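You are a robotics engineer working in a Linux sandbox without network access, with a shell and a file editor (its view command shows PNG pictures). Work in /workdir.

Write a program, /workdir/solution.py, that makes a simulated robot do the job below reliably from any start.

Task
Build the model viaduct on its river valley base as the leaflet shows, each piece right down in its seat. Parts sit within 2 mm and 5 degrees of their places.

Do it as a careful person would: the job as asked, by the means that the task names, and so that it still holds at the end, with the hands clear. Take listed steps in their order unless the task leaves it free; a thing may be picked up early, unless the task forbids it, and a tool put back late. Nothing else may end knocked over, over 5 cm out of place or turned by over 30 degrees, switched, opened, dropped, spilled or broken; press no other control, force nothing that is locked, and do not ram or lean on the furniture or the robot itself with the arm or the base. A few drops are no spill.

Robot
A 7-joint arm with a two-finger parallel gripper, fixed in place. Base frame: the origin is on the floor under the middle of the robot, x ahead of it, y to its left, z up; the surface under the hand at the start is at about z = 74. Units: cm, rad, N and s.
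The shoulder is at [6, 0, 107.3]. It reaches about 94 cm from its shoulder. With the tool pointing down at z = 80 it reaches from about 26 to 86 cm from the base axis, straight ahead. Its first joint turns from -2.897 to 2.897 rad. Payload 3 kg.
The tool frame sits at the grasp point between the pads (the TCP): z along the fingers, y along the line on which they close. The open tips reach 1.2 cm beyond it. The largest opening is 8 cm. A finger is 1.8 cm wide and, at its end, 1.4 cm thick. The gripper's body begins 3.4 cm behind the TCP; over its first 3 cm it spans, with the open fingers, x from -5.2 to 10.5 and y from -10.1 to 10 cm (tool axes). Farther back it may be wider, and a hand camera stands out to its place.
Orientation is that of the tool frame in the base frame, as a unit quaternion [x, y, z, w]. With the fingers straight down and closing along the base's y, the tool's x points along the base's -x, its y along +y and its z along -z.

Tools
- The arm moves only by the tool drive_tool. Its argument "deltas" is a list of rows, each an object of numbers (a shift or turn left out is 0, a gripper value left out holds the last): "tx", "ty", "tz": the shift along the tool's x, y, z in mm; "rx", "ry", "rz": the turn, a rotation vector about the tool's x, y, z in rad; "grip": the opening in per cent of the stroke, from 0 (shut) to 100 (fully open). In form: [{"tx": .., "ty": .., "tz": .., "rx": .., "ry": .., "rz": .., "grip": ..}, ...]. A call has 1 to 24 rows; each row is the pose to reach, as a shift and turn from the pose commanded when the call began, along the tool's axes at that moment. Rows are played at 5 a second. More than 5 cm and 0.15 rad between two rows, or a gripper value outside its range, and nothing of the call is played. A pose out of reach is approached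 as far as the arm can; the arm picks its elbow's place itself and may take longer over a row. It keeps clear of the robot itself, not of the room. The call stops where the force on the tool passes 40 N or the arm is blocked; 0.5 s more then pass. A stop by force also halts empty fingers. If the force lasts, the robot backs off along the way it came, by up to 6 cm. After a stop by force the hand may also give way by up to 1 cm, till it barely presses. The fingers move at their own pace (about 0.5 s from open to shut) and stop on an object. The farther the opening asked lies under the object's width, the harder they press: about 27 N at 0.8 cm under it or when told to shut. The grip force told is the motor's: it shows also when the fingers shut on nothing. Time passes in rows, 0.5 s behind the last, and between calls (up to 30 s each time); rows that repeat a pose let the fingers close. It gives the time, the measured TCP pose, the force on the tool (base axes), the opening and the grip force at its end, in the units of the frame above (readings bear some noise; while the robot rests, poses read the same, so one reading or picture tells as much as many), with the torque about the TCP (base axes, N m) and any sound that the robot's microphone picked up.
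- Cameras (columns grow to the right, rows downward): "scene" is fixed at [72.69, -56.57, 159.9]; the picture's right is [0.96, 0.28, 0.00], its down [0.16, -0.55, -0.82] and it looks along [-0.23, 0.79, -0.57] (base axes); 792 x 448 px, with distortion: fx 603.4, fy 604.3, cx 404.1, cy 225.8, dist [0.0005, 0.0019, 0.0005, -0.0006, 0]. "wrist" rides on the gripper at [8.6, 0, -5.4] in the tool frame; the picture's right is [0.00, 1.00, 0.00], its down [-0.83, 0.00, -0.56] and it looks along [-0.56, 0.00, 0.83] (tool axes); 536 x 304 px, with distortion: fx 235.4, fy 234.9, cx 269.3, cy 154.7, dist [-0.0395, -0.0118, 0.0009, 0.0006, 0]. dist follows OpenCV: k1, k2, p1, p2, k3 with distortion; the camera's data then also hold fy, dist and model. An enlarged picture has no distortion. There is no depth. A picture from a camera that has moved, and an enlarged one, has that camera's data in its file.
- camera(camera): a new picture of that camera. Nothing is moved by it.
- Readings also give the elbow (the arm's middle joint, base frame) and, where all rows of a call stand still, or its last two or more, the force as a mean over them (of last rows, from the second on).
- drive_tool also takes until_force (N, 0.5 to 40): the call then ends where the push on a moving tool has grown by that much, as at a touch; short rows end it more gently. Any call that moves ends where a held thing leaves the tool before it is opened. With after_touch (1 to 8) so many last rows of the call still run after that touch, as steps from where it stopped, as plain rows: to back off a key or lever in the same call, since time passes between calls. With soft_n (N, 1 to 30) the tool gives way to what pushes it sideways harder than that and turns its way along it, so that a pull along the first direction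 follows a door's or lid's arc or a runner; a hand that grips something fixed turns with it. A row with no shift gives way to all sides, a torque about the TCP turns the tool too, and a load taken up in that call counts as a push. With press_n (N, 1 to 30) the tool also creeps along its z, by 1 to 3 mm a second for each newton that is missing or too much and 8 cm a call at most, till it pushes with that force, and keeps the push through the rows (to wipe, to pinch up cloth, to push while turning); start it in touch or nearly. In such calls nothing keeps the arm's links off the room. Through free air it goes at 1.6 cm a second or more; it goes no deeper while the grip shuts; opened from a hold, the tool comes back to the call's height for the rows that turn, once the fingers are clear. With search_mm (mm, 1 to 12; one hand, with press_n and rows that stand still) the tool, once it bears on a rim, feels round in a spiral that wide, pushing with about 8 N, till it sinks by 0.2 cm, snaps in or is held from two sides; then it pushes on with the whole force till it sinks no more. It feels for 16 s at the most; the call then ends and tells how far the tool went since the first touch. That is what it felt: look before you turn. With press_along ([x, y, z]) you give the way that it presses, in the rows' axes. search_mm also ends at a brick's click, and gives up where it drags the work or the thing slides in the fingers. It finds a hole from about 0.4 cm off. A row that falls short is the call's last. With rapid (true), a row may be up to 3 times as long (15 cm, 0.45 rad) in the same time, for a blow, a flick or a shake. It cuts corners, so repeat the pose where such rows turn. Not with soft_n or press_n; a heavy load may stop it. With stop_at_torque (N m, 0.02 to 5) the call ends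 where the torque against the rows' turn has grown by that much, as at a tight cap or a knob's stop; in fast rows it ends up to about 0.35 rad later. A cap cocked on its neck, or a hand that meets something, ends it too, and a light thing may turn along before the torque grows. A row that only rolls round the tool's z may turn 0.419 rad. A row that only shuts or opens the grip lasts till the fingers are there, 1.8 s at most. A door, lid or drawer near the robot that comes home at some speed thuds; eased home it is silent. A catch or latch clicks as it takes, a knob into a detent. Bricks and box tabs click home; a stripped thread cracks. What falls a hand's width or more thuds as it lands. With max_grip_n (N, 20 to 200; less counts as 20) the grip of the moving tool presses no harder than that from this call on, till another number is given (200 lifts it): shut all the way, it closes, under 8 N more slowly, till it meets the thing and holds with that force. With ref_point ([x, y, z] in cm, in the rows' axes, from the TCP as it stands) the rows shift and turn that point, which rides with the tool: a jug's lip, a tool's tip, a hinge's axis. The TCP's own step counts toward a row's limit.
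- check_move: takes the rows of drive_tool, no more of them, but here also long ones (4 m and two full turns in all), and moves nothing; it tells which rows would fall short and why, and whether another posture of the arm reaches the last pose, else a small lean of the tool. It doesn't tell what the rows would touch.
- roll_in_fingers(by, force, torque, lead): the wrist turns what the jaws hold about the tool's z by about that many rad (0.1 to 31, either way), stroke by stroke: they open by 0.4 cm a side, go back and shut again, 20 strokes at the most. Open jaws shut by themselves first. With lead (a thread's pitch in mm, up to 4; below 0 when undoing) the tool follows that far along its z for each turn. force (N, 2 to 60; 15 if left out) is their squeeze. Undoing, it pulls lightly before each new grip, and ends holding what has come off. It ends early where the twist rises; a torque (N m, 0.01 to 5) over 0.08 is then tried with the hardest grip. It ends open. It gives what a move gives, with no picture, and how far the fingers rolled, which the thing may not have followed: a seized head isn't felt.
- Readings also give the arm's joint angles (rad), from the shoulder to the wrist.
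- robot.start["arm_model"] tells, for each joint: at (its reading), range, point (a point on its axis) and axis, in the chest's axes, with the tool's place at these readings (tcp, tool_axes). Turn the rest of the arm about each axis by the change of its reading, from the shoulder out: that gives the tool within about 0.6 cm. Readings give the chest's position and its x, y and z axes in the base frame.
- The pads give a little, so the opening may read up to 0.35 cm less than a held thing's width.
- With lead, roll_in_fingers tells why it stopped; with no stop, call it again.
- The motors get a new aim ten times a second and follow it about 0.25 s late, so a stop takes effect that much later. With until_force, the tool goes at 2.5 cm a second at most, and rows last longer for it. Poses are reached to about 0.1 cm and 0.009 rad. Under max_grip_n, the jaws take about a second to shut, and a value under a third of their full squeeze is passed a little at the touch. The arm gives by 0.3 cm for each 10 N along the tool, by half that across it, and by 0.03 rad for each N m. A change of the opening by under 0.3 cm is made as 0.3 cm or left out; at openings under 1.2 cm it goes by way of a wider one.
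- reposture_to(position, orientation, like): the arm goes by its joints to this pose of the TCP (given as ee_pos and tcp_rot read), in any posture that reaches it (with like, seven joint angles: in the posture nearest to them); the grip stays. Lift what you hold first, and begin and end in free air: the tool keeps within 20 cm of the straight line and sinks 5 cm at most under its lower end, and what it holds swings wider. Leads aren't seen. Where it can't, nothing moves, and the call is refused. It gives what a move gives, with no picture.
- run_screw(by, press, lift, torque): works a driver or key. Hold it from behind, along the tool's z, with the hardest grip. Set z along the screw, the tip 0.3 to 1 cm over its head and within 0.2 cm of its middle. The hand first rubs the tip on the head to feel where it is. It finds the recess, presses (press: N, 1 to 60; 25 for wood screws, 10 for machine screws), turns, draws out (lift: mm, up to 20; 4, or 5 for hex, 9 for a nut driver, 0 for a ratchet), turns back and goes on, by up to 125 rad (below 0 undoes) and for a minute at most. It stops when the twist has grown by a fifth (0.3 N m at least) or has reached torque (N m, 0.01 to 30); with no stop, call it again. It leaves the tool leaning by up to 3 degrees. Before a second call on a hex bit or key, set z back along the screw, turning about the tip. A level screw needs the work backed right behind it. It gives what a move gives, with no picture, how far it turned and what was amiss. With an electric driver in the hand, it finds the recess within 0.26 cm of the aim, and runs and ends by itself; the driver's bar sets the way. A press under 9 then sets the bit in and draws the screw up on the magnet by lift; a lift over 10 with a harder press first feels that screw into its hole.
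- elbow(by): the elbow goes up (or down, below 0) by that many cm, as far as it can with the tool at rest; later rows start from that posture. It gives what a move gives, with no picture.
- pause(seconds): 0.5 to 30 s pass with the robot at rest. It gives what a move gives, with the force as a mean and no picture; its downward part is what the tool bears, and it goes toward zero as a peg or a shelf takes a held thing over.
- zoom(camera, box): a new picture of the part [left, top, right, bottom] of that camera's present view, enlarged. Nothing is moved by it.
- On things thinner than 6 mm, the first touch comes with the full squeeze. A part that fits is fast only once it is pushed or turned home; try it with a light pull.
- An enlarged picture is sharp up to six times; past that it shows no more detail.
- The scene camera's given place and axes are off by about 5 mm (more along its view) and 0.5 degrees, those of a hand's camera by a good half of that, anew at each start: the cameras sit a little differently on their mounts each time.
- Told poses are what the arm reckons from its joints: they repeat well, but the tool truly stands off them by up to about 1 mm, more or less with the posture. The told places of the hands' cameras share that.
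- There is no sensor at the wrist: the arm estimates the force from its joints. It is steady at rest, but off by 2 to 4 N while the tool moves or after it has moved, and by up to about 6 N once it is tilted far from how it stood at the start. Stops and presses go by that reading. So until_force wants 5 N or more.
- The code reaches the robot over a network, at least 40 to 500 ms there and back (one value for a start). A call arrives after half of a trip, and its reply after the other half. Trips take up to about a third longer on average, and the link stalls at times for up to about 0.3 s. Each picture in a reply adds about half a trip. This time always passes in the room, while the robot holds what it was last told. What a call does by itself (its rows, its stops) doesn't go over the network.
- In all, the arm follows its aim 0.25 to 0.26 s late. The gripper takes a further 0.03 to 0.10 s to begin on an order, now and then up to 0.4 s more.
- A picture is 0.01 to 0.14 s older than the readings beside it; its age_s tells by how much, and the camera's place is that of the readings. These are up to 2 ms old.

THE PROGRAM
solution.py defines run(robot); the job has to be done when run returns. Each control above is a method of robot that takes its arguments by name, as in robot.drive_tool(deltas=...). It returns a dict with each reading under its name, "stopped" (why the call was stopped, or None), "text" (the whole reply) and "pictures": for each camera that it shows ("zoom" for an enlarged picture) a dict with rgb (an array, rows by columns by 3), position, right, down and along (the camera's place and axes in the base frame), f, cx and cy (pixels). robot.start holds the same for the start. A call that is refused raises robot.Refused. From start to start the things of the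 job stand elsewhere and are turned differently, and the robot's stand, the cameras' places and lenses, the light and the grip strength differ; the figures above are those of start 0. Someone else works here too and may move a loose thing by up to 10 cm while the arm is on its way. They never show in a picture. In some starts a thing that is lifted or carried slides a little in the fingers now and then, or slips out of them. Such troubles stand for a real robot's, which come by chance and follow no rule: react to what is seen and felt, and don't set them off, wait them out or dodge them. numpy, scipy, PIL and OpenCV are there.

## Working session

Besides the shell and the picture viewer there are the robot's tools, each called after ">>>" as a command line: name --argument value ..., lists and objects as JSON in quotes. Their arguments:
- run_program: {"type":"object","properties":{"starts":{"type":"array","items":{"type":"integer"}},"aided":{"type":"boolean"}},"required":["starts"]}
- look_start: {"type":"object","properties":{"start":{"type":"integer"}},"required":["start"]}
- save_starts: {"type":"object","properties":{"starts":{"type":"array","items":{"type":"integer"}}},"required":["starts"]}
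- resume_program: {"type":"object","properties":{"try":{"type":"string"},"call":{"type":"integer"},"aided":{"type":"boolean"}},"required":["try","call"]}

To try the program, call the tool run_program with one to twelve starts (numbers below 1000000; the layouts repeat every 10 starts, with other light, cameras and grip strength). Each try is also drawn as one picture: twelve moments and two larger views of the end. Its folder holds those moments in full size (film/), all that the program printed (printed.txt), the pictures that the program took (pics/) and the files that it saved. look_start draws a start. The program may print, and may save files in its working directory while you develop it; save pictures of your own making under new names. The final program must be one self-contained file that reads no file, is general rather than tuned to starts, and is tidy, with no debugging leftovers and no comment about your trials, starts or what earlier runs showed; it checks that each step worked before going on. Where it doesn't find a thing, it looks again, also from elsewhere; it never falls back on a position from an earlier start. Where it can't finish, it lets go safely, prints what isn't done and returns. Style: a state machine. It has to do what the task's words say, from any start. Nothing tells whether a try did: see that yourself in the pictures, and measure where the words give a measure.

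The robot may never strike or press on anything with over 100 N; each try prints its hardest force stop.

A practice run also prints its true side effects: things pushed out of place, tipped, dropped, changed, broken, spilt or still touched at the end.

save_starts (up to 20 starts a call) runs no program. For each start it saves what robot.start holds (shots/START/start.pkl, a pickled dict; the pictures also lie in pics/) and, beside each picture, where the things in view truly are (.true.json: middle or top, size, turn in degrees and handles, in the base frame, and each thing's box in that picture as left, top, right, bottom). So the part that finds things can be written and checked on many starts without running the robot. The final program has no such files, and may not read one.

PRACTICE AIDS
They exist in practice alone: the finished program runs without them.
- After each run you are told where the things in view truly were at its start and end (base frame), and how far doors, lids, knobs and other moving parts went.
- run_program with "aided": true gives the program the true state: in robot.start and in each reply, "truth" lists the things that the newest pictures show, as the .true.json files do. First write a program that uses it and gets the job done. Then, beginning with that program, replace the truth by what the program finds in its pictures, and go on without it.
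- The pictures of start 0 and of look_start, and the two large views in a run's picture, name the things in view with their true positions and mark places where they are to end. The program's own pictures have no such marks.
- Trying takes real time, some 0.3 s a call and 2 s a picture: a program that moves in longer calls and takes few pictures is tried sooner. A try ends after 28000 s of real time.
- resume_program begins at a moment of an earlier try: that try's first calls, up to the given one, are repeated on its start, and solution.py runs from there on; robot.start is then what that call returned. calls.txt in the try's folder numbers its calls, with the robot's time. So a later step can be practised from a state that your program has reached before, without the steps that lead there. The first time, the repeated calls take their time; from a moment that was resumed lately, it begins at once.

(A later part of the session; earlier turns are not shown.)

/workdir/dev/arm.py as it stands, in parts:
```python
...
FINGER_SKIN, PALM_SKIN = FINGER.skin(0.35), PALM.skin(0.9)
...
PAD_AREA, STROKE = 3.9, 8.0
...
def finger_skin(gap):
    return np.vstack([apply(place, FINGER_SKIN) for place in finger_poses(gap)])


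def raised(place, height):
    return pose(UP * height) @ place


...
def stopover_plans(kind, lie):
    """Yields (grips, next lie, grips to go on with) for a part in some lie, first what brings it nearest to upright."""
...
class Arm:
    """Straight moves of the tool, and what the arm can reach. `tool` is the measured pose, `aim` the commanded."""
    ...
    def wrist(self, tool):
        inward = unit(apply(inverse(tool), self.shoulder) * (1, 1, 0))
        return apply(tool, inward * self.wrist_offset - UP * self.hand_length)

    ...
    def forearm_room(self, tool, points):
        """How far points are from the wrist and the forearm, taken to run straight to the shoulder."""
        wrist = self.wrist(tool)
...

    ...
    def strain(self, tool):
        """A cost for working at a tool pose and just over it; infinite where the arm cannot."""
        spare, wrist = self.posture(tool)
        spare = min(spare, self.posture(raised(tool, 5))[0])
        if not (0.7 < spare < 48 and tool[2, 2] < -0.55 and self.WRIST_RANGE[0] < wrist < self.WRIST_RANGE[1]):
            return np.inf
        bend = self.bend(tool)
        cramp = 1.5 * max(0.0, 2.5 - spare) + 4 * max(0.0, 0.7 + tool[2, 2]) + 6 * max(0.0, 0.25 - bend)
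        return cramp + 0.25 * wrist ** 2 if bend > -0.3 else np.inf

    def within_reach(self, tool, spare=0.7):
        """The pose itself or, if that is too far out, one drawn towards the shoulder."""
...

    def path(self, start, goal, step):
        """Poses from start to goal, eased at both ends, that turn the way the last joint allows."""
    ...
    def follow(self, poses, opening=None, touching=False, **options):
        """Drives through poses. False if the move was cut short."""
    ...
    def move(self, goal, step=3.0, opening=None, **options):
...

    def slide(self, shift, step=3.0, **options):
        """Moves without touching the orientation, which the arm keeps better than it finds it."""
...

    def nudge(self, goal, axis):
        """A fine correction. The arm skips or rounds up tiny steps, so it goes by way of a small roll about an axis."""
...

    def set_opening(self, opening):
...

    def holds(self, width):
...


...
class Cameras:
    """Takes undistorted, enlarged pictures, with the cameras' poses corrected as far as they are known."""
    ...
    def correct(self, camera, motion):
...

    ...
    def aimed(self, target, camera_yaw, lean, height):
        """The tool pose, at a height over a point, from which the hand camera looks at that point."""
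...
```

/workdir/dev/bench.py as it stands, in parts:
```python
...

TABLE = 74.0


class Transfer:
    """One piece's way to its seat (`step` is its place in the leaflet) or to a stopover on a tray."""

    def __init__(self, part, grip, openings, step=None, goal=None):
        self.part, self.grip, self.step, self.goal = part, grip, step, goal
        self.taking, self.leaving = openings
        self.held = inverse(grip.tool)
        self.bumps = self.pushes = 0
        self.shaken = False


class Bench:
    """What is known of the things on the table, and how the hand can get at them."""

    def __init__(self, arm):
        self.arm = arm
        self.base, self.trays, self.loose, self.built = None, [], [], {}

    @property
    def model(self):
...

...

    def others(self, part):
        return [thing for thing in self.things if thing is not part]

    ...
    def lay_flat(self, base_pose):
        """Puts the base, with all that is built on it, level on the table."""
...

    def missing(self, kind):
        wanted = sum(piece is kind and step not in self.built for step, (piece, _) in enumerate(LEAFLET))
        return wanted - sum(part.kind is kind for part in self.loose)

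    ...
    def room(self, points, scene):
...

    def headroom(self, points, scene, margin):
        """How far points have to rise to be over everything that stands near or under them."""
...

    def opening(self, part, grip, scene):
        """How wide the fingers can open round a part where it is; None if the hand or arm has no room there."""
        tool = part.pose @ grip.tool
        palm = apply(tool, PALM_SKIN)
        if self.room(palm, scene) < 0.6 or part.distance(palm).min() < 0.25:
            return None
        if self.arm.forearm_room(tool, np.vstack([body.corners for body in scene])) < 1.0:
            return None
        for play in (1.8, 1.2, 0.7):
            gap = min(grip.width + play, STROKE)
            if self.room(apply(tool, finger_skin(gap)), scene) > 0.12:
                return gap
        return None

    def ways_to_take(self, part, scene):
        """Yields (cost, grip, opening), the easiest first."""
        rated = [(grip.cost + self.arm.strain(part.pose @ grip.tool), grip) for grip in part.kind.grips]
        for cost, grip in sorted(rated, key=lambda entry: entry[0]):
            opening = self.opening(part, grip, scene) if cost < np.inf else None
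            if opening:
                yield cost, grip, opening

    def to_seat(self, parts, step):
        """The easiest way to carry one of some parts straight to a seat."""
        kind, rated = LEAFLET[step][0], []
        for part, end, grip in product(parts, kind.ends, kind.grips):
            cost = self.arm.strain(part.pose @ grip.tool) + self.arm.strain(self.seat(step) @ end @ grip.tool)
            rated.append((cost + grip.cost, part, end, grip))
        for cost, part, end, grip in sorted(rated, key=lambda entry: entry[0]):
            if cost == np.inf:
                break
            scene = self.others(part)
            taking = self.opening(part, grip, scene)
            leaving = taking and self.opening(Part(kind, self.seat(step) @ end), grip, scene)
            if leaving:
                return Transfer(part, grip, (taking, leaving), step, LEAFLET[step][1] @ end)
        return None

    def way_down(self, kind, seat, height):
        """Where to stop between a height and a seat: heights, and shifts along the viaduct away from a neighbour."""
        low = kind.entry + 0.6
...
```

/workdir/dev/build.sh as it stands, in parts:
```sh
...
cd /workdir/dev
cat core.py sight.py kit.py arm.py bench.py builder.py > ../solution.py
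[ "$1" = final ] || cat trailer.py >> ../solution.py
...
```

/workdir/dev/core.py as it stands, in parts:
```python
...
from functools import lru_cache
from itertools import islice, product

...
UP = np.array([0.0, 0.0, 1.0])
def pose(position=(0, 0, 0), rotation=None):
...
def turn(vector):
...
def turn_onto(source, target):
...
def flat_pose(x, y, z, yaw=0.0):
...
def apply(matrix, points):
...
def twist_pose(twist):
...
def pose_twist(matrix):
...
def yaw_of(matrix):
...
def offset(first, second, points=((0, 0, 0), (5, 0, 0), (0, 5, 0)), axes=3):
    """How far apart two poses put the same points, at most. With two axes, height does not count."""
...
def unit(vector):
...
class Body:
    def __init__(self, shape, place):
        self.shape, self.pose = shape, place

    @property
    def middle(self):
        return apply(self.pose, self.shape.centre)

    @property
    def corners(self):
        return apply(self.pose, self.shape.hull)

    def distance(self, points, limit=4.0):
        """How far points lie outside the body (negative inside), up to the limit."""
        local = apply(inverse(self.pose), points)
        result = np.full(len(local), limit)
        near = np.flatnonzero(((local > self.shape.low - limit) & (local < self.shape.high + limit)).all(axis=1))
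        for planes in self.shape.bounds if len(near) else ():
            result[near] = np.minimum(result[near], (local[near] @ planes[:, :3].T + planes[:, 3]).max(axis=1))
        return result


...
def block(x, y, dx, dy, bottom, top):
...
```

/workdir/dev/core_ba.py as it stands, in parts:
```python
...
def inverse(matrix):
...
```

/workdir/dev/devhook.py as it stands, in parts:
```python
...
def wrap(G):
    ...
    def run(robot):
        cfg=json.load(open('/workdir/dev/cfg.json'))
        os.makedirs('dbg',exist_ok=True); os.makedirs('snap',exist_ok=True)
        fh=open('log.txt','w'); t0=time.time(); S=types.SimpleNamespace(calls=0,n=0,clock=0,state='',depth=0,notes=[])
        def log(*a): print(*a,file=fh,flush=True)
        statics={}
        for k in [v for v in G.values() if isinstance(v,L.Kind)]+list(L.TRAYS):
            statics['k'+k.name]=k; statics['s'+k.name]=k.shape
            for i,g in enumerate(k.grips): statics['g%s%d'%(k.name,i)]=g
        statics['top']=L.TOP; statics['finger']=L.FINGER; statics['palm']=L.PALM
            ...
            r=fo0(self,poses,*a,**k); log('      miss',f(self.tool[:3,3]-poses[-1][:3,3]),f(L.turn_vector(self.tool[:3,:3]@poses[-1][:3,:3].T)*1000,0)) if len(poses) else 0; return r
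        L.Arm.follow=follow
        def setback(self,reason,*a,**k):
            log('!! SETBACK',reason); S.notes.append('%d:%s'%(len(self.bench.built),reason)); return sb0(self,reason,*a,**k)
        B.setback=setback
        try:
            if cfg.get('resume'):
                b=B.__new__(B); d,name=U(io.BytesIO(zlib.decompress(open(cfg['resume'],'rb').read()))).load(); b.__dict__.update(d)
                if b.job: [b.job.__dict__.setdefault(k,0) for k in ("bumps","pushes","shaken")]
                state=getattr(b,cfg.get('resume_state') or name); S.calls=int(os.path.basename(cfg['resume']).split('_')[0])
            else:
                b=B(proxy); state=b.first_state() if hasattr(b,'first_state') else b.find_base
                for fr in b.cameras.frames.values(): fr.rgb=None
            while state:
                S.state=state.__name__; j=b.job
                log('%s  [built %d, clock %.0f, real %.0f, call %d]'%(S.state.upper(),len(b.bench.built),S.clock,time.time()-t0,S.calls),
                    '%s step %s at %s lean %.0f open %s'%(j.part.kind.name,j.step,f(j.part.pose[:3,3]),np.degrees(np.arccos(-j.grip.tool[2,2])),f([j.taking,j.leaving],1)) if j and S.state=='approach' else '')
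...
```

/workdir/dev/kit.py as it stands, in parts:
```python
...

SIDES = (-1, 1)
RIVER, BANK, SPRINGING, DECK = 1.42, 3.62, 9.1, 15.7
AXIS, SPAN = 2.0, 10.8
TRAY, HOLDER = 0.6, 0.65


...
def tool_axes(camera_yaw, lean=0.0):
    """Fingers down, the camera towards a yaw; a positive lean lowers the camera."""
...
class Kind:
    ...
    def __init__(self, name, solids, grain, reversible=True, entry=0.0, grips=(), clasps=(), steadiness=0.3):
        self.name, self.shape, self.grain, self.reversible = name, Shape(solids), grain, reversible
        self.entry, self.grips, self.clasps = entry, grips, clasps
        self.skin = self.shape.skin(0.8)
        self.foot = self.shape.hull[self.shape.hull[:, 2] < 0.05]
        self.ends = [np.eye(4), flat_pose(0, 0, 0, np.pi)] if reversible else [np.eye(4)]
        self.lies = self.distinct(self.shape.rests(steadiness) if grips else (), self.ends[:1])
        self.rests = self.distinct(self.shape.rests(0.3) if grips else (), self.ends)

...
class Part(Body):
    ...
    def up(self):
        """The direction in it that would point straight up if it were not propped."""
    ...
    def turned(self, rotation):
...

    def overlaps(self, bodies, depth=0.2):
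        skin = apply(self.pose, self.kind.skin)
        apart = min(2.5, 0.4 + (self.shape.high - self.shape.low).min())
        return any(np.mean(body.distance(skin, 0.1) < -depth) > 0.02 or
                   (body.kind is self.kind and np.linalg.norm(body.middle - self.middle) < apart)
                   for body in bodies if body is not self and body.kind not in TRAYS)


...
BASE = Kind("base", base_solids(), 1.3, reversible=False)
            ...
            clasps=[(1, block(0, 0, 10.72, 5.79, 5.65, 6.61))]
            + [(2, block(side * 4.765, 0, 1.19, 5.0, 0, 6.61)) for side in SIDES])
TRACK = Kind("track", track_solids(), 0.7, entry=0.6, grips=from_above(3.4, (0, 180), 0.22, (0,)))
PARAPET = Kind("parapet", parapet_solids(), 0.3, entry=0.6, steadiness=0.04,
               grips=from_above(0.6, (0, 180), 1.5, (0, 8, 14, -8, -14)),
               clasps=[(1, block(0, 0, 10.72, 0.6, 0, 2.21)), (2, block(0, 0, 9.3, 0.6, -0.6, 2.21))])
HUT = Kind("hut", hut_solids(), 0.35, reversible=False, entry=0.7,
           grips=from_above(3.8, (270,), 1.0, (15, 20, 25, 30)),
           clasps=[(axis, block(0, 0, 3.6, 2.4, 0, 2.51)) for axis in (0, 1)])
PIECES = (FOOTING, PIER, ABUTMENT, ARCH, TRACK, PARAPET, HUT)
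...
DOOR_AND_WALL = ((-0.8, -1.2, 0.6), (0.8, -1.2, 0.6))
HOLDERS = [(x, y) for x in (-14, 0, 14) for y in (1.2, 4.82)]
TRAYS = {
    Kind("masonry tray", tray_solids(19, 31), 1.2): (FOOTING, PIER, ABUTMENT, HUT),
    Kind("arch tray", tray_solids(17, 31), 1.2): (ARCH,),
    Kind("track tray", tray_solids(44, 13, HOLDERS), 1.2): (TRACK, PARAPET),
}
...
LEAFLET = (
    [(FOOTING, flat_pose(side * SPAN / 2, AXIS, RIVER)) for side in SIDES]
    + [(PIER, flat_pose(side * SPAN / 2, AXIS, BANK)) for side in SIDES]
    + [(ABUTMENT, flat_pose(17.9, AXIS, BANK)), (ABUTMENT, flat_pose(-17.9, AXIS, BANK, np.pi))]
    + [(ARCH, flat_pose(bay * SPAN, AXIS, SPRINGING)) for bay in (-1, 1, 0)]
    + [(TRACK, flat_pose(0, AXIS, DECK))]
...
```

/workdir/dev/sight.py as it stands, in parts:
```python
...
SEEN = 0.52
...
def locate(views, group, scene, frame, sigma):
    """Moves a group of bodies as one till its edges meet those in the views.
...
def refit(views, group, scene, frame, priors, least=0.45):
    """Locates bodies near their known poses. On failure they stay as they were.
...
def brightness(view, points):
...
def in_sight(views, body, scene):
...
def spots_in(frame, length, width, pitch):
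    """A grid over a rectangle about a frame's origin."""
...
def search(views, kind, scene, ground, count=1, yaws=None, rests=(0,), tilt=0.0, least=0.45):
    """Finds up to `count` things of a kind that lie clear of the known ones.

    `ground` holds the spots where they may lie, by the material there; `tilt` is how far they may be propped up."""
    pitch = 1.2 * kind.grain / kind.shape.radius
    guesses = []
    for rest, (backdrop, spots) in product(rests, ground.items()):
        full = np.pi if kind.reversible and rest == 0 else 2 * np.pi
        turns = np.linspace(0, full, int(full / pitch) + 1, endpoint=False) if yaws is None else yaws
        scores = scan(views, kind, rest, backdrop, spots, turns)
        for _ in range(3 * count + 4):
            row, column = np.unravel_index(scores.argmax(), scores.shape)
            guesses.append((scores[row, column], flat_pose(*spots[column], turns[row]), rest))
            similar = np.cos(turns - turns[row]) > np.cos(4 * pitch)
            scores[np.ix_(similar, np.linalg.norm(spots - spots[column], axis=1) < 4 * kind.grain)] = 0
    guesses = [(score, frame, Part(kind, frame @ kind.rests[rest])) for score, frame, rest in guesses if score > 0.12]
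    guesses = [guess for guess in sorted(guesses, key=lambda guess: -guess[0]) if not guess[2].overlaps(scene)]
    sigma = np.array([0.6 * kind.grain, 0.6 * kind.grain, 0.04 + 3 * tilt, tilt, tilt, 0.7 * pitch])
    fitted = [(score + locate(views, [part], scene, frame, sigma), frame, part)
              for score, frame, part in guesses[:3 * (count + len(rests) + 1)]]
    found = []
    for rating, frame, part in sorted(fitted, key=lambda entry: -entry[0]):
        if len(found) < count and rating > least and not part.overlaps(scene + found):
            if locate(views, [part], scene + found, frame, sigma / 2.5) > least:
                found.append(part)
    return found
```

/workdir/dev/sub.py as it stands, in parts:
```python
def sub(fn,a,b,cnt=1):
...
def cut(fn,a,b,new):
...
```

```bash
cd /workdir/dev; cat > /tmp/p2.py <<'E'
import sys; sys.path.insert(0,'/workdir/dev')
from sub import sub,cut
sub('kit.py','''            + [(2, block(side * 4.765, 0, 1.19, 5.0, 0, 6.61)) for side in SIDES])''','''            + [(axis, block(side * 4.765, 0, 1.19, 5.0, 0, 6.61)) for side in SIDES for axis in (1, 2)])''')
sub('kit.py','''    def overlaps(self, bodies, depth=0.2):''','''    def in_jaws(self, grip):
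        """The pose it takes in a grip: the hand leans sideways only so far, and the jaws turn it the rest."""
        closing = self.pose[:3, :3] @ grip.tool[:3, 1]
        slope = np.arcsin(closing[2].clip(-1, 1))
        return self.pose if abs(slope) < 0.2 else self.turned(
            turn(unit(np.cross(UP, closing)) * (slope - 0.2 * np.sign(slope))))

    def overlaps(self, bodies, depth=0.2):''')
sub('kit.py','SIDES = (-1, 1)\n','SIDES, HALF_TURN = (-1, 1), flat_pose(0, 0, 0, np.pi)\n')
sub('kit.py','[np.eye(4), flat_pose(0, 0, 0, np.pi)] if reversible','[np.eye(4), HALF_TURN] if reversible')
cut('bench.py','class Transfer:','class Bench:','''class Transfer:
    """One piece's way to its seat (`step` is its place in the leaflet) or to a stopover on a tray.

    `gripped` is the part's pose in the tool's frame since it last moved in the fingers, `held` the latest measure."""

    def __init__(self, part, grip, openings, goal, step=None):
        self.part, self.grip, self.goal, self.step = part, grip, goal, step
        self.taking, self.leaving = openings
        self.origin, self.tries = part.pose, 0
        self.gripped = self.held = inverse(grip.tool)


''')
sub('bench.py','''    def others(self, part):''','''    @property
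    def next_step(self):
        return min(set(range(len(LEAFLET))) - set(self.built), default=None)

    def others(self, part):''')
sub('bench.py','''    def missing(self, kind):''','''    def enter(self, part, step):
        self.loose.remove(part)
        self.built[step] = part
        self.lay_flat(self.base.pose)

    def bed(self, part):
        """Lays a part that is nearly level, and nearly on the ground, exactly so."""
        level = part.turned(turn_onto(part.up, UP))
        level = raised(level, -self.room(apply(level, part.kind.skin), self.model + self.trays))
        if offset(level, part.pose, part.shape.hull) < 0.27:
            part.pose = level

    def missing(self, kind):''')
cut('bench.py','    def opening(self, part, grip, scene):',None,'''    def opening(self, part, grip, scene):
        """How wide the fingers can open round a part where it is; None if the hand or arm has no room there."""
        tool = part.in_jaws(grip) @ grip.tool
        palm = apply(tool, PALM_SKIN)
        if self.room(palm, scene) < 0.6 or part.distance(palm).min() < 0.25:
            return None
        if self.arm.forearm_room(tool, np.vstack([body.corners for body in scene])) < 1.0:
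            return None
        for play in (1.8, 1.2, 0.7, 3.2):
            gap = min(grip.width + play, STROKE)
            fingers = apply(tool, finger_skin(gap))
            way_in = np.vstack([fingers + UP * height for height in (0, 1.5, 3)])
            if self.room(way_in, scene) > 0.12 and part.distance(way_in, 0.5).min() > 0.12:
                return gap
        return None

    def ways_to_take(self, part, grips, scene):
        """Yields (cost, grip, opening), the easiest first."""
        rated = [(grip.cost + self.arm.strain(part.in_jaws(grip) @ grip.tool), grip) for grip in grips]
        for cost, grip in cheapest_first(rated):
            opening = self.opening(part, grip, scene)
            if opening:
                yield cost, grip, opening

    def neighbours(self, step):
        """The sides, along the viaduct, at which a seat is hemmed in, and how high over it."""
        kind, seat = LEAFLET[step][0], self.seat(step)
        skin = apply(raised(seat, kind.entry + 0.3), kind.skin)
        found = {side: part.corners[:, 2].max() - seat[2, 3] for side, part in product(SIDES, self.built.values())
                 if part.distance(skin + self.base.pose[:3, 0] * side * 0.3, 0.1).min() < 0}
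        return list(found), max(found.values(), default=0.0)

    def to_seat(self, parts, step):
        """The easiest way to carry one of some parts straight to a seat."""
        kind, rated = LEAFLET[step][0], []
        in_the_way = {part for part in self.loose if part.overlaps([Part(kind, self.seat(step))], depth=0)}
        parts = [part for part in parts if part.kind is kind and part.lie == 0 and in_the_way <= {part}]
        for part, end, grip in product(parts, kind.ends, kind.grips):
            cost = sum(self.arm.strain(place @ grip.tool) for place in (part.in_jaws(grip), self.seat(step) @ end))
            rated.append((cost + grip.cost, part, end, grip))
        for _, part, end, grip in cheapest_first(rated):
            scene = self.others(part)
            taking = self.opening(part, grip, scene)
            leaving = taking and self.opening(Part(kind, self.seat(step) @ end), grip, scene)
            if leaving:
                return Transfer(part, grip, (taking, leaving), LEAFLET[step][1] @ end, step)
        return None

    def free_places(self, part, lie):
        """Poses on the trays at which a part would lie clear of everything else."""
        kind, scene = part.kind, self.others(part)
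        for tray in self.trays:
            length, width = tray.shape.high[:2] * 2
            for yaw in np.arange(12) * np.pi / 6:
                lying = flat_pose(0, 0, TRAY, yaw) @ kind.lies[lie]
                span = np.abs(apply(lying, kind.shape.hull)[:, :2]).max(axis=0) * 2 + 1
                if span[0] > length or span[1] > width:
                    continue
                for spot in spots_in(np.eye(4), length - span[0], width - span[1], 2.5):
                    place = tray.pose @ pose(spot) @ lying
                    skin = apply(place, kind.skin)
                    skin = skin[skin[:, 2] < TABLE + TRAY + 1.5] + UP * 0.3
                    if tray.distance(skin).min() > 0.15 and all(
                            body.distance(skin, 1.5).min() >= 1.5 for body in scene if body is not tray):
                        yield place

    def placing(self, part, ways, lie, onward):
        """The easiest of some ways to lay a part on a tray such that one of the onward grips can take it there."""
        scene, rated = self.others(part), []
        for place in self.free_places(part, lie) if ways and onward else ():
            later, then = min(((self.arm.strain(place @ grip.tool) + grip.cost, grip) for grip in onward),
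                              key=lambda entry: entry[0])
            later += 0.02 * offset(place, part.pose)
            rated += [(later + cost + self.arm.strain(place @ grip.tool), place, grip, taking, then)
                      for cost, grip, taking in ways if later < np.inf]
        for _, place, grip, taking, then in cheapest_first(rated):
            stand_in = Part(part.kind, place)
            leaving = self.opening(stand_in, grip, scene)
            if leaving and self.opening(stand_in, then, scene):
                return Transfer(part, grip, (taking, leaving), place)
        return None

    def to_stopover(self, parts):
        """A way to move the first movable of some parts to where, and how, it is better to take."""
        for part in parts:
            for grips, lie, onward in stopover_plans(part.kind, part.lie) if part.stopovers < 6 else ():
                ways = list(islice(self.ways_to_take(part, grips, self.others(part)), 6))
                transfer = self.placing(part, ways, lie, onward)
                if transfer:
                    return transfer
        return None

    def shut_in(self, step):
        """The loose parts that can be taken now, but no longer once a step is done."""
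        piece = Part(LEAFLET[step][0], self.seat(step))
        return [part for part in self.loose if part.kind is not piece.kind and part.lie == 0
                and not any(self.ways_to_take(part, part.kind.grips, self.others(part) + [piece]))
                and any(self.ways_to_take(part, part.kind.grips, self.others(part)))]

    def strays(self):
        """The loose parts that have fallen over or lie on the model."""
        into_base = inverse(self.base.pose)
        return [part for part in self.loose if part.lie or
                (np.abs(apply(into_base @ part.pose, part.kind.skin)) < self.base.shape.high + 0.5)[:, :2].all(1).any()]

    def plan(self, step):
        """The next transfer towards a step. Strays, and parts that the step would shut in, come first."""
        strays = self.strays()
        parts = [part for part in self.loose if part.kind is LEAFLET[step][0]]
        return (self.to_seat(strays, step) or self.to_stopover(strays + self.shut_in(step))
                or self.to_seat(parts, step) or self.to_stopover(parts))
''')
sub('bench.py','''class Transfer:''','''def cheapest_first(rated):
    return sorted((entry for entry in rated if entry[0] < np.inf), key=lambda entry: entry[0])


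class Transfer:''')
sub('arm.py','''        return cramp + 0.25 * wrist ** 2 if bend > -0.3 else np.inf''','''        return cramp + 0.25 * wrist ** 2 if bend > -0.3 and self.wrist(tool)[2] > TABLE + 9.5 else np.inf''')
sub('bench.py','TABLE = 74.0\n\n\n','\n')
sub('kit.py','TRAY, HOLDER = 0.6, 0.65\n','TABLE, TRAY, HOLDER = 74.0, 0.6, 0.65\n')
sub('sight.py','if not guess[2].overlaps(scene)]','if not guess[2].overlaps(scene, 0.2 + 8 * tilt)]')
sub('core.py','from itertools import islice, product','from itertools import chain, islice, product')
E
python3 /tmp/p2.py
cat > builder.py <<'E'


# ---------------------------------------------------------------- the state machine

# Where the hand camera looks from, in the base's frame: the point looked at, camera yaw and lean in degrees.
STATIONS = [(-28, -6, 290, 0), (-14, -6, 345, 12), (0, -10, 270, -15), (14, -6, 195, 0),
            (34, -8, 230, 12), (34, -8, 310, 0)]

# The ways in which a pose may be off, as shifts and turns, the likeliest first.
LYING = np.array([(0.3, 0.3, 0.06, 0.003, 0.003, 0.03), (1.2, 1.2, 0.06, 0.003, 0.003, 0.12)])
PROPPED = np.maximum(LYING, (0, 0, 0.2, 0.03, 0.03, 0))
STANDING = np.array([(0.12, 0.12, 0.08, 0.003, 0.003, 0.005), (0.5, 0.5, 0.08, 0.003, 0.003, 0.02)])
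PUSHED_ASIDE = np.vstack([STANDING, (1.8, 1.8, 0.08, 0.003, 0.003, 0.075)])
SEATED = np.array([(0.15, 0.15, 0.2, 0.02, 0.02, 0.02), (0.6, 0.6, 0.8, 0.08, 0.08, 0.08)])
GRIPPED = np.array([(0.08, 0.07, 0.06, 0.012, 0.008, 0.012), (0.3, 0.07, 0.4, 0.012, 0.05, 0.012)])
HELD = np.array([(0.03, 0.05, 0.2, 0.012, 0.008, 0.012), (0.03, 0.05, 0.7, 0.012, 0.008, 0.012),
                 (0.06, 0.05, 0.1, 0.012, 0.06, 0.012), (0.6, 0.07, 1.5, 0.012, 0.12, 0.012)])
SHAKEN = np.vstack([(0.1, 0.05, 0.3, 0.012, 0.05, 0.012), HELD[[0, 3]]])

PUSH = 14.0
RUBS = (0.11, 0.22, 0.33)
RETRY_SHIFTS = 0.08 * np.array([(0, 0, 0), (0, 0, 0), (0, 1, 0), (0, -1, 0), (1, 0, 0), (-1, 0, 0)])


class Builder:
    """Each state is a method that does one thing, checks it and returns the state that follows."""

    def __init__(self, robot):
        self.arm = Arm(robot)
        self.cameras = Cameras(robot, self.arm)
        self.bench = Bench(self.arm)
        self.job, self.carrying = None, False
        self.last_seen, self.searches = {}, 0
        self.surveyed = self.door_known = False
        self.setbacks, self.fresh_starts = Counter(), Counter()

    def run(self):
        state = self.find_base
        while state:
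            state = self.advance(state)

    def advance(self, state):
        try:
            return state()
        except self.arm.robot.Refused as refusal:
            print(f"The robot refused: {refusal}")
            return None if state == self.give_up else self.start_afresh

    def setback(self, reason, limit, state):
        """Goes on with a state, unless the same thing has gone wrong too often for the present step."""
        key = reason, len(self.bench.built)
        self.setbacks[key] += 1
        if self.setbacks[key] <= limit:
            return state
        print(f"Trouble: {reason}.")
        return self.start_afresh

    def lose(self, part, reason, where=None):
        """Forgets a part, so that it is looked for round its last place or another point."""
        self.bench.loose.remove(part)
        self.last_seen[part.kind] = part.middle if where is None else where.copy()
        self.carrying, self.searches = False, 0
        self.door_known &= part.kind is not HUT
        return self.setback(f"the {part.kind.name} {reason}", 5, self.seek)

    def slipped_out(self):
        return self.lose(self.job.part, "slipped out", self.arm.tool[:3, 3])

    # ---- moving

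    def outline(self, tool):
        """Points on the hand and on what it carries, with the tool at a pose."""
        points = [PALM_SKIN, finger_skin(self.arm.gap)]
        if self.carrying:
            points.append(apply(self.job.held, self.job.part.kind.skin))
        return apply(tool, np.vstack(points))

    def above(self, tool, margin):
        obstacles = self.bench.others(self.job.part if self.carrying else None)
        return raised(tool, max(0.0, self.bench.headroom(self.outline(tool), obstacles, margin)))

    def rise_to(self, height):
        """Lifts the empty hand to at least a height over the table, and opens it."""
        arm = self.arm
        arm.move(arm.within_reach(raised(arm.aim, max(0.0, TABLE + height - arm.aim[2, 3]))))
        arm.set_opening(STROKE)

    def travel(self, goal, opening=None):
        """Up, across over everything that stands in between, and down to a pose."""
        arm = self.arm
        height = max(self.above(place, 2.5)[2, 3] for place in [arm.aim] + arm.path(arm.aim, goal, 4.0))
        start, end = (arm.within_reach(raised(place, height - place[2, 3])) for place in (arm.aim, goal))
        return arm.follow(arm.path(arm.aim, start, 3.0) + arm.path(start, end, 4.5) + arm.path(end, goal, 3.0), opening)

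    def target(self):
        job = self.job
        return job.goal if job.step is None else self.bench.base.pose @ job.goal

    def hover(self, height, aside=0.0):
        """The tool pose that holds the part over its goal, shifted along the viaduct by `aside`."""
        shift = (aside, 0, height) + RETRY_SHIFTS[self.job.tries % len(RETRY_SHIFTS)]
        return pose(self.bench.base.pose[:3, :3] @ shift) @ self.target() @ inverse(self.job.held)

    def dropped(self):
        return not self.arm.holds(self.job.grip.width)

    # ---- looking

    def pictures_of(self, points):
        return [self.cameras.look("wrist"), self.cameras.look("wrist", points)]

    def tour(self, tools):
        """Pictures of the hand camera from some poses, taken in the handier order."""
        if offset(tools[-1], self.arm.tool) < offset(tools[0], self.arm.tool):
            tools = tools[::-1]
        views = []
        for tool in tools:
            self.travel(self.above(tool, 2.5))
            views.append(self.cameras.look("wrist"))
        return views

    def close_look(self, points, camera_yaw):
        """Pictures of some points, slantwise from one side."""
        views = self.tour([self.cameras.aimed(points.mean(axis=0), camera_yaw, 0.2, 6)])
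        return views + [self.cameras.look("wrist", points)]

    def refit_part(self, views, part, frame=None, scale=1.0):
        level = part.up[2] > 0.9997
        frame = flat_pose(*part.middle, yaw_of(part.pose)) if frame is None else frame
        found = refit(views, [part], self.bench.things, frame, (LYING if level else PROPPED) * scale)
        if found and not level:
            self.bench.bed(part)
        return found

    def refit_model(self, views, frame, priors=STANDING):
        return refit(views, self.bench.model, self.bench.things, frame, priors)

    def calibrate(self, views):
        self.cameras.correct("wrist", calibrate(views, self.bench.things, self.cameras.correction["wrist"]))

    # ---- taking stock

    def find_base(self):
        arm, bench = self.arm, self.bench
        spots = spots_in(flat_pose(*arm.shoulder[:2], TABLE), 176, 176, 1.5)
        spots = spots[np.abs(np.linalg.norm(spots[:, :2] - arm.shoulder[:2], axis=1) - 60) < 28]
        for camera in ("scene", "wrist"):
            for base in search([self.cameras.look(camera)], BASE, [], {"table": spots}):
                bench.base = base
                bench.lay_flat(base.pose)
                return self.survey
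        return self.setback("the base is not to be seen", 4, self.look_round)

    def look_round(self):
        """Swings the hand aside, high over the table, which gives both cameras a new view."""
        arm, tries = self.arm, sum(self.setbacks.values())
        self.rise_to(36)
        bearing = np.arctan2(*(arm.aim[:2, 3] - arm.shoulder[:2])[::-1]) + 0.35 * tries * (-1) ** tries
        place = np.r_[arm.shoulder[:2] + 48 * np.array([np.cos(bearing), np.sin(bearing)]), TABLE + 36]
        arm.move(pose(place, tool_axes(bearing + np.pi)))
        return self.find_base

    def survey(self):
        """Finds the base exactly, then the trays and the pieces on them."""
        bench, height = self.bench, 24 + 3 * self.fresh_starts[len(self.bench.built)]
        self.rise_to(height)
        bench.trays, bench.loose = [], []
        origin = bench.base.pose
        views = self.tour([self.cameras.aimed(apply(origin, (x, y, 0)), yaw_of(origin) + np.radians(yaw),
                                              np.radians(lean), height) for x, y, yaw, lean in STATIONS])
        locate(views, bench.model, [], origin, STANDING[0] * (7, 7, 3, 1, 1, 5))
        bench.lay_flat(bench.base.pose)
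        self.calibrate(views)
        if not self.refit_model(views, origin):
            self.cameras.correction["wrist"] = np.eye(4)
            return self.setback("the base is not to be seen", 4, self.look_round)
        spots = spots_in(bench.base.pose @ flat_pose(0, -8, 0), 110, 50, 1.5)
        for tray_kind, kinds in TRAYS.items():
            best = []
            guesses = search(views, tray_kind, bench.things, {"table": spots}, 3, least=0.2)
            for tray, end in product(guesses, tray_kind.ends):
                best = max(best, self.search_tray(views, Part(tray_kind, tray.pose @ end)), key=len)
                if len(best) > sum(map(bench.missing, kinds)):
                    break
            if best:
                bench.trays.append(best[0])
                bench.loose += best[1:]
                self.last_seen = {kind: best[0].middle for kind in kinds} | self.last_seen
                spots = spots[best[0].distance(spots, 6.0) > 5]
        self.calibrate(views)
        self.surveyed, self.door_known, self.searches = True, False, 0
        return self.select

    def search_tray(self, views, tray):
        """The tray, followed by the pieces that stand square on it."""
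        found = [tray]
        for kind in filter(self.bench.missing, TRAYS[tray.kind]):
            if kind is PARAPET:
                spots = apply(tray.pose, [(x, y, TRAY) for x, y in HOLDERS])
            else:
                spots = spots_in(raised(tray.pose, TRAY), *tray.shape.high[:2] * 2, kind.grain)
            yaws = yaw_of(tray.pose) + np.arange(2 if kind.reversible else 4) * np.pi / 2
            found += search(views, kind, self.bench.things + found, {"wood": spots}, self.bench.missing(kind), yaws)
        return found

    def seek(self):
        """Looks for missing pieces, in whatever way they lie, in widening circles and from new sides."""
        arm, bench, step = self.arm, self.bench, self.bench.next_step
        radius, height = 14 + 7 * self.searches, 21 + 3 * self.searches
        middle = np.r_[self.last_seen.get(next(filter(bench.missing, PIECES)), bench.base.middle)[:2], TABLE + 1]
        inward = np.arctan2(*(arm.shoulder - middle)[1::-1])
        sides = (-55, 45, 135) if self.searches % 2 == 0 else (-85, 0, 95, 170)
        self.rise_to(height)
        views = self.tour([self.cameras.aimed(middle, inward - np.radians(side), 0.0, height) for side in sides])
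        for part in list(bench.loose):
            if in_sight(views, part, bench.things) and not self.refit_part(views, part):
                bench.loose.remove(part)
                self.last_seen[part.kind] = part.middle
        guess = Part(LEAFLET[step][0], bench.seat(step))
        if bench.missing(guess.kind) and refit(views, [guess], bench.things, guess.pose, SEATED, SEEN):
            bench.loose.append(guess)
            if offset(guess.pose, bench.seat(step), guess.shape.hull) < 0.25:
                bench.enter(guess, step)
        for kind in filter(bench.missing, PIECES):
            ground = bench.ground(middle, radius, kind.grain)
            for part in search(views, kind, bench.things, ground, bench.missing(kind),
                               rests=range(len(kind.rests)), tilt=0.05):
                bench.bed(part)
                bench.loose.append(part)
        self.searches += 1
        return self.select

    def look_at_door(self):
        """Tells the hut's front from its back."""
        hut = next(part for part in self.bench.loose if part.kind is HUT)
        if apply(inverse(hut.pose), self.arm.shoulder)[1] < 0:
            hut.pose = hut.pose @ HALF_TURN
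        views = self.close_look(hut.corners, yaw_of(hut.pose) + np.pi / 2)
        if not self.refit_part(views, hut):
            return self.lose(hut, "is not where it was")
        door, wall = brightness(views[-1], apply(hut.pose @ HALF_TURN, DOOR_AND_WALL))
        if door > wall + 0.3:
            hut.pose = hut.pose @ HALF_TURN
        self.door_known = True
        return self.select

    # ---- taking a piece

    def select(self):
        bench, step = self.bench, self.bench.next_step
        if not self.surveyed:
            return self.find_base if self.fresh_starts[len(bench.built)] <= 2 else self.give_up
        if step is None:
            return self.last_look
        if self.searches < 3 and any(map(bench.missing, PIECES)):
            return self.seek
        kind = LEAFLET[step][0]
        if kind is HUT and not self.door_known and any(part.lie == 0 for part in bench.loose):
            return self.look_at_door
        self.job = bench.plan(step)
        if not self.job:
            return self.setback(f"no {kind.name} can be taken", 0, self.select)
        return self.look_at_end if self.job.part.kind is TRACK else self.approach

    def look_at_end(self):
        """Finds where the long track lies lengthwise."""
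        part = self.job.part
        tool = part.pose @ self.job.grip.tool
        views = self.tour([self.above(raised(tool @ pose((17, 0, 0)), 7), 2.5)])
        end = pose(apply(tool, (19, 0, 0)), part.pose[:3, :3])
        if not self.refit_part(views, part, end, (3, 1, 1, 1, 0.3, 0.3)):
            return self.lose(part, "is not where it was")
        return self.approach

    def approach(self):
        """Hovers over the part and looks whether it lies where it is thought to."""
        job, part = self.job, self.job.part
        for _ in range(2):
            aim = part.in_jaws(job.grip) @ job.grip.tool
            self.travel(self.above(aim, 1.8), job.taking)
            if not self.refit_part([self.cameras.look("wrist", part.corners, 2.0)], part):
                return self.lose(part, "is not where it was")
            if offset(part.in_jaws(job.grip) @ job.grip.tool, aim) < 0.6:
                return self.grasp
        return self.setback("the part keeps moving", 4, self.select)

    def grasp(self):
        arm, job, part = self.arm, self.job, self.job.part
        aim = part.in_jaws(job.grip) @ job.grip.tool
        over = raised(aim, arm.aim[2, 3] - aim[2, 3] - 0.5)
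        arm.follow(arm.path(arm.aim, over, 0.5) + arm.path(over, aim, 0.65), until_force=8)
        if offset(arm.tool, aim) < 0.35:
            if arm.stopped:
                arm.slide(UP * 0.2)
            arm.set_opening(0)
            if not self.dropped():
                # The jaws centre and square the part, so only a miss within their plane remains.
                miss = pose_twist(inverse(arm.tool) @ aim) * (1, 0, 1, 0, 1, 0)
                job.gripped = job.held = twist_pose(miss) @ inverse(job.grip.tool)
                self.carrying = True
                self.measure_held([self.cameras.look("wrist", part.corners)], GRIPPED)
                return self.carry
            arm.set_opening(job.taking)
        arm.move(self.above(arm.aim, 1.8), 1.5)
        return self.setback(f"the {part.kind.name} could not be gripped", 3, self.approach)

    def carry(self):
        arm = self.arm
        arrived = arm.slide(UP * 1.5, 0.7) and self.travel(self.above(self.hover(0), 1.0))
        if self.dropped():
            return self.slipped_out()
        if not arrived:
            return self.setback("the way is blocked", 2, self.carry)
        return self.set_down if self.job.step is None else self.align

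    def measure_held(self, views, priors=HELD):
        arm, job = self.arm, self.job
        job.part.pose = arm.tool @ job.gripped
        found = refit(views, [job.part], self.bench.things, arm.tool, priors, 0.35)
        job.held = inverse(arm.tool) @ job.part.pose
        if priors is not HELD or offset(job.held, job.gripped) > 0.2:
            job.gripped = job.held
        return found

    # ---- putting it down

    def lower(self, height, aside, step, force, **options):
        """Sets the part over its goal (with `aside` None: leaves it as it is), then goes straight down to a height."""
        arm, held = self.arm, self.job.held
        goal, now = (self.hover(height, aside or 0) @ held)[:3, 3], (arm.tool @ held)[:3, 3]
        shift = (goal - now) * (UP if aside is None else 1) + (arm.tool - arm.aim)[:3, 3]
        over = pose(shift * (1, 1, 0) - UP * 0.15) @ arm.aim
        return arm.follow([over] + arm.path(over, pose(shift) @ arm.aim, step), until_force=force, **options)

    def set_down(self):
        """Stands the part on a tray."""
        if self.measure_held([self.cameras.look("wrist")]):
            self.arm.move(self.above(self.hover(0), 1.0), 0.5, until_force=8)
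        self.lower(0.3, 0, 0.6, 8) and self.lower(-0.8, None, 0.15, 6)
        return self.slipped_out() if self.dropped() else self.release

    def measure(self):
        """Finds the held part and the model in the same pictures, so that the camera's errors cancel."""
        arm, job = self.arm, self.job
        job.part.pose = arm.tool @ job.held
        views = self.pictures_of(np.vstack([job.part.corners, apply(self.target(), job.part.shape.hull)]))
        return self.refit_model(views, self.target()) & self.measure_held(views)

    def straighten(self, height, aside):
        """Corrects the hand till the part hangs true over its goal."""
        arm, job = self.arm, self.job
        for _ in range(6):
            aim = self.hover(height, aside)
            askew = pose(job.part.pose[:3, 3], self.target()[:3, :3])
            if (offset(aim @ job.held, job.part.pose, job.part.shape.hull, 2) < 0.3
                    and offset(askew, job.part.pose, job.part.shape.hull) < 0.2
                    and offset(askew, job.part.pose, job.part.kind.foot, 2) < 0.055 + job.part.shape.radius / 300):
                break
            if not arm.nudge(aim, self.bench.base.pose[:3, 0]):
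                return False
            self.measure()
        return True

    def descend(self, height, aside):
        """Lowers the part freely to a height, measures it there and straightens it."""
        if not self.lower(height, aside, 0.45, 7):
            return False
        self.measure()
        return self.straighten(height, 0)

    def feel(self, height):
        """Lowers the part just into a narrow place. If it bears on the rim, rubs it lengthwise till it drops in."""
        arm = self.arm
        if not self.lower(height, 0, 0.25, 10, touching=True):
            return False
        start, sides = arm.aim, self.bench.neighbours(self.job.step)[0]
        away = self.bench.base.pose[:3, 0] * (-sum(sides) or 1)
        for way in (away, -away):
            for shift in RUBS:
                if arm.tool[2, 3] - start[2, 3] < 0.15:
                    return True
                if (arm.aim - arm.tool)[:3, 3] @ way > 0.2:
                    break
                if not arm.move(pose(way * shift) @ start, 0.11, until_force=10, touching=True):
                    return False
        return arm.tool[2, 3] - start[2, 3] < 0.15

    def align(self):
        """Brings the part down to just over the first narrow place: a gap between two neighbours, or its seat."""
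        bench, job = self.bench, self.job
        bench.lay_flat(bench.base.pose)
        if not self.measure():
            return self.setback(f"the {job.part.kind.name} is not to be seen over its seat", 3, self.look_aside)
        sides, top = bench.neighbours(job.step)
        between, aside = len(sides) == 2, -0.2 * sum(sides)
        if (self.straighten(job.part.pose[2, 3] - self.target()[2, 3], aside)
                and self.descend(top + 0.4 if between else job.part.kind.entry + 0.6, aside)):
            return self.pass_between if between else self.insert
        return self.back_off

    def pass_between(self):
        top = self.bench.neighbours(self.job.step)[1]
        passed = self.feel(top - 0.32) and self.descend(self.job.part.kind.entry + 0.6, None)
        return self.insert if passed else self.back_off

    def insert(self):
        """Pushes the part home. A parapet would turn in the fingers on the rim, so it is always felt in first."""
        job = self.job
        if job.part.kind is not PARAPET and job.tries % 2 == 0:
            self.lower(-0.8, 0, 0.2, PUSH)
        elif self.feel(job.part.kind.entry - 0.35):
            self.lower(-0.8, None, 0.2, PUSH)
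        home = (self.arm.tool @ job.held)[2, 3] - self.target()[2, 3] < 0.2
        return self.release if home or self.dropped() else self.back_off

    def back_off(self):
        self.arm.move(self.above(self.arm.aim, 1.0), 1.0)
        if self.dropped():
            return self.slipped_out()
        self.job.tries += 1
        return self.setback(f"the {self.job.part.kind.name} does not go down into its seat", 5, self.look_aside)

    def look_aside(self):
        """Looks at the model and the held part from in front of the viaduct."""
        self.travel(raised(pose(-7 * self.bench.base.pose[:3, 1]) @ self.arm.aim, 1))
        if self.dropped():
            return self.slipped_out()
        self.job.part.pose = self.arm.tool @ self.job.held
        views = self.pictures_of(self.job.part.corners)
        self.refit_model(views, self.target(), PUSHED_ASIDE)
        self.measure_held(views, SHAKEN)
        return self.carry

    def release(self):
        arm, job = self.arm, self.job
        job.part.pose = self.target()
        job.part.stopovers += job.step is None
        arm.set_opening(job.leaving)
        self.carrying = False
        over = self.above(arm.aim, 1.8)
        aside = pose(-4 * self.bench.base.pose[:3, 1] * (job.part.kind is PARAPET and job.step is not None)) @ over
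        arm.follow(arm.path(arm.aim, over, 1.5) + arm.path(over, self.above(aside, 1.8), 2.5))
        return self.verify

    # ---- checking

    def seat_gap(self, views, part, step, patch):
        """How far a patch of a part is from its place in the model; infinite if the part is not to be seen there."""
        bench = self.bench
        bench.lay_flat(bench.base.pose)
        part.pose = bench.seat(step)
        self.refit_model(views, part.pose @ pose(patch.mean(axis=0)))
        part.pose = bench.seat(step)
        if not refit(views, [part], bench.things, part.pose @ pose(patch.mean(axis=0)), SEATED, 0.35):
            return np.inf
        return offset(part.pose, bench.seat(step), patch)

    def check_seat(self, part, step, views):
        """Enters a part as built if it sits in its seat, looking again from elsewhere while in doubt.

        Gives None in that case, else the state that mends it. The long track is checked at each end."""
        skin, front = part.kind.skin, yaw_of(self.bench.base.pose) - np.pi / 2
        patches = [skin[skin[:, 2] > skin[:, 2].max() - 7]]
        if part.kind is TRACK:
            patches, views = [skin[skin[:, 0] * side > 10] for side in SIDES], None
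        for patch in patches:
            points, gaps = apply(self.bench.seat(step), patch), []
            for look in chain([views] if views else [], (self.close_look(points, front + by) for by in (0, 0.7))):
                gaps.append((self.seat_gap(look, part, step, patch), part.pose))
                if gaps[-1][0] < 0.25:
                    break
            else:
                for _, part.pose in cheapest_first(gaps)[:1]:
                    return self.setback(f"the {part.kind.name} is not seated", 3, self.select)
                return self.lose(part, "has left its seat")
        self.bench.enter(part, step)
        return None

    def verify(self):
        job = self.job
        views = None if job.part.kind is TRACK and job.step else self.pictures_of(job.part.corners)
        if job.step is not None:
            return self.check_seat(job.part, job.step, views) or self.select
        return self.select if self.refit_part(views, job.part) else self.lose(job.part, "has moved")

    def last_look(self):
        """Makes sure that the pieces which nothing holds down are still in their seats."""
        bench = self.bench
        for x in (-SPAN, 0, SPAN):
            steps = [step for step, (kind, seat) in enumerate(LEAFLET) if kind is PARAPET and seat[0, 3] == x]
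            views = self.close_look(np.vstack([bench.built[step].corners for step in steps]),
                                    yaw_of(bench.base.pose) - np.pi / 2)
            for step in steps:
                bench.loose.append(bench.built.pop(step))
                mend = self.check_seat(bench.loose[-1], step, views)
                if mend:
                    return mend
        self.rise_to(30)
        print("The viaduct is built.")
        return None

    # ---- when all else fails

    def start_afresh(self):
        """Puts down what the hand holds, and has stock taken anew."""
        job, done = self.job, len(self.bench.built)
        self.fresh_starts[done] += 1
        self.setbacks.clear()
        self.surveyed = False
        if not self.carrying:
            return self.select
        if self.fresh_starts[done] > 3:
            return self.give_up
        job.part.pose = job.origin
        back = self.bench.placing(job.part, [(0, job.grip, job.taking)], job.part.lie, [job.grip])
        job.step, job.goal, job.tries = None, back.goal if back else job.origin, 0
        return self.carry

    def give_up(self):
        undone = Counter(kind.name for step, (kind, _) in enumerate(LEAFLET) if step not in self.bench.built)
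        print("Not done:", ", ".join(f"{count} x {name}" for name, count in undone.items()))
        if self.carrying:
            self.arm.slide(UP * (TABLE - self.arm.aim[2, 3]), 0.4, until_force=8)
            self.arm.set_opening(self.job.taking)
        self.rise_to(30)
        return None


def run(robot):
    Builder(robot).run()
E
sed -i 's/ if b.job: \[b.job.__dict__.setdefault(k,0) for k in ("bumps","pushes","shaken")\]/ [b.__dict__.setdefault(k,v) for k,v in dict(last_seen={},surveyed=True,door_known=False,fresh_starts=L.Counter()).items()]; [p.__dict__.setdefault("stopovers",0) for p in b.bench.things]; b.job and [b.job.__dict__.setdefault(k,v) for k,v in dict(tries=0,gripped=b.job.held,origin=b.job.part.pose).items()]/' devhook.py
sh build.sh dev; python3 -m pyflakes ../solution.py 2>/dev/null | head; awk 'length>120' ../solution.py | cut -c1-60; ls ../runs/019_start34/snap ../runs/019_start30/snap ../runs/019_start36/snap
```

```text
1793 ../solution.py
        self.trust = np.where((good & clean).sum(axis=1) >= 
    sigma = np.r_[[0.5, 0.5, 0.03] * len(bodies), (0.3, 0.3,
    guesses = [guess for guess in sorted(guesses, key=lambda
../runs/019_start30/snap:
0014_select.pkl
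0021_align.pkl
0031_select.pkl
0037_align.pkl
0047_select.pkl
0053_align.pkl
0063_select.pkl
0069_align.pkl
0079_select.pkl
0085_align.pkl
0095_select.pkl
0108_select.pkl
0115_align.pkl
0125_select.pkl
0131_align.pkl
0142_select.pkl
0149_align.pkl
0160_select.pkl
0166_align.pkl
0179_select.pkl
0187_align.pkl
0200_select.pkl
0206_align.pkl
0213_align.pkl
0220_align.pkl
0242_select.pkl
0249_align.pkl
0253_align.pkl
0260_align.pkl
0267_align.pkl
0274_align.pkl
0278_align.pkl
0282_align.pkl

../runs/019_start34/snap:
0014_select.pkl
0020_align.pkl
0030_select.pkl
0037_align.pkl
0047_select.pkl
0054_align.pkl
0064_select.pkl
0070_align.pkl
0080_select.pkl
0086_align.pkl
0096_select.pkl
0109_select.pkl
0116_align.pkl
0126_select.pkl
0132_align.pkl
0146_select.pkl
0153_align.pkl
0167_select.pkl
0173_align.pkl
0180_align.pkl
0193_select.pkl
0201_align.pkl
0211_select.pkl
0217_align.pkl
0224_align.pkl
0234_align.pkl
0244_align.pkl
0254_align.pkl
0261_align.pkl
0271_align.pkl

../runs/019_start36/snap:
0014_select.pkl
0020_align.pkl
0030_select.pkl
0041_select.pkl
0048_align.pkl
0058_select.pkl
0064_align.pkl
0074_select.pkl
0080_align.pkl
0090_select.pkl
0096_align.pkl
0106_select.pkl
0121_select.pkl
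0130_align.pkl
0140_select.pkl
0146_align.pkl
0157_select.pkl
0172_select.pkl
0180_align.pkl
0194_select.pkl
0201_align.pkl
0217_select.pkl
0225_align.pkl
0238_select.pkl
0244_align.pkl
0254_select.pkl
0262_align.pkl
0272_select.pkl
0279_align.pkl
0292_select.pkl
0298_align.pkl
0311_select.pkl
0318_align.pkl
0328_select.pkl
0335_align.pkl
0348_select.pkl
```

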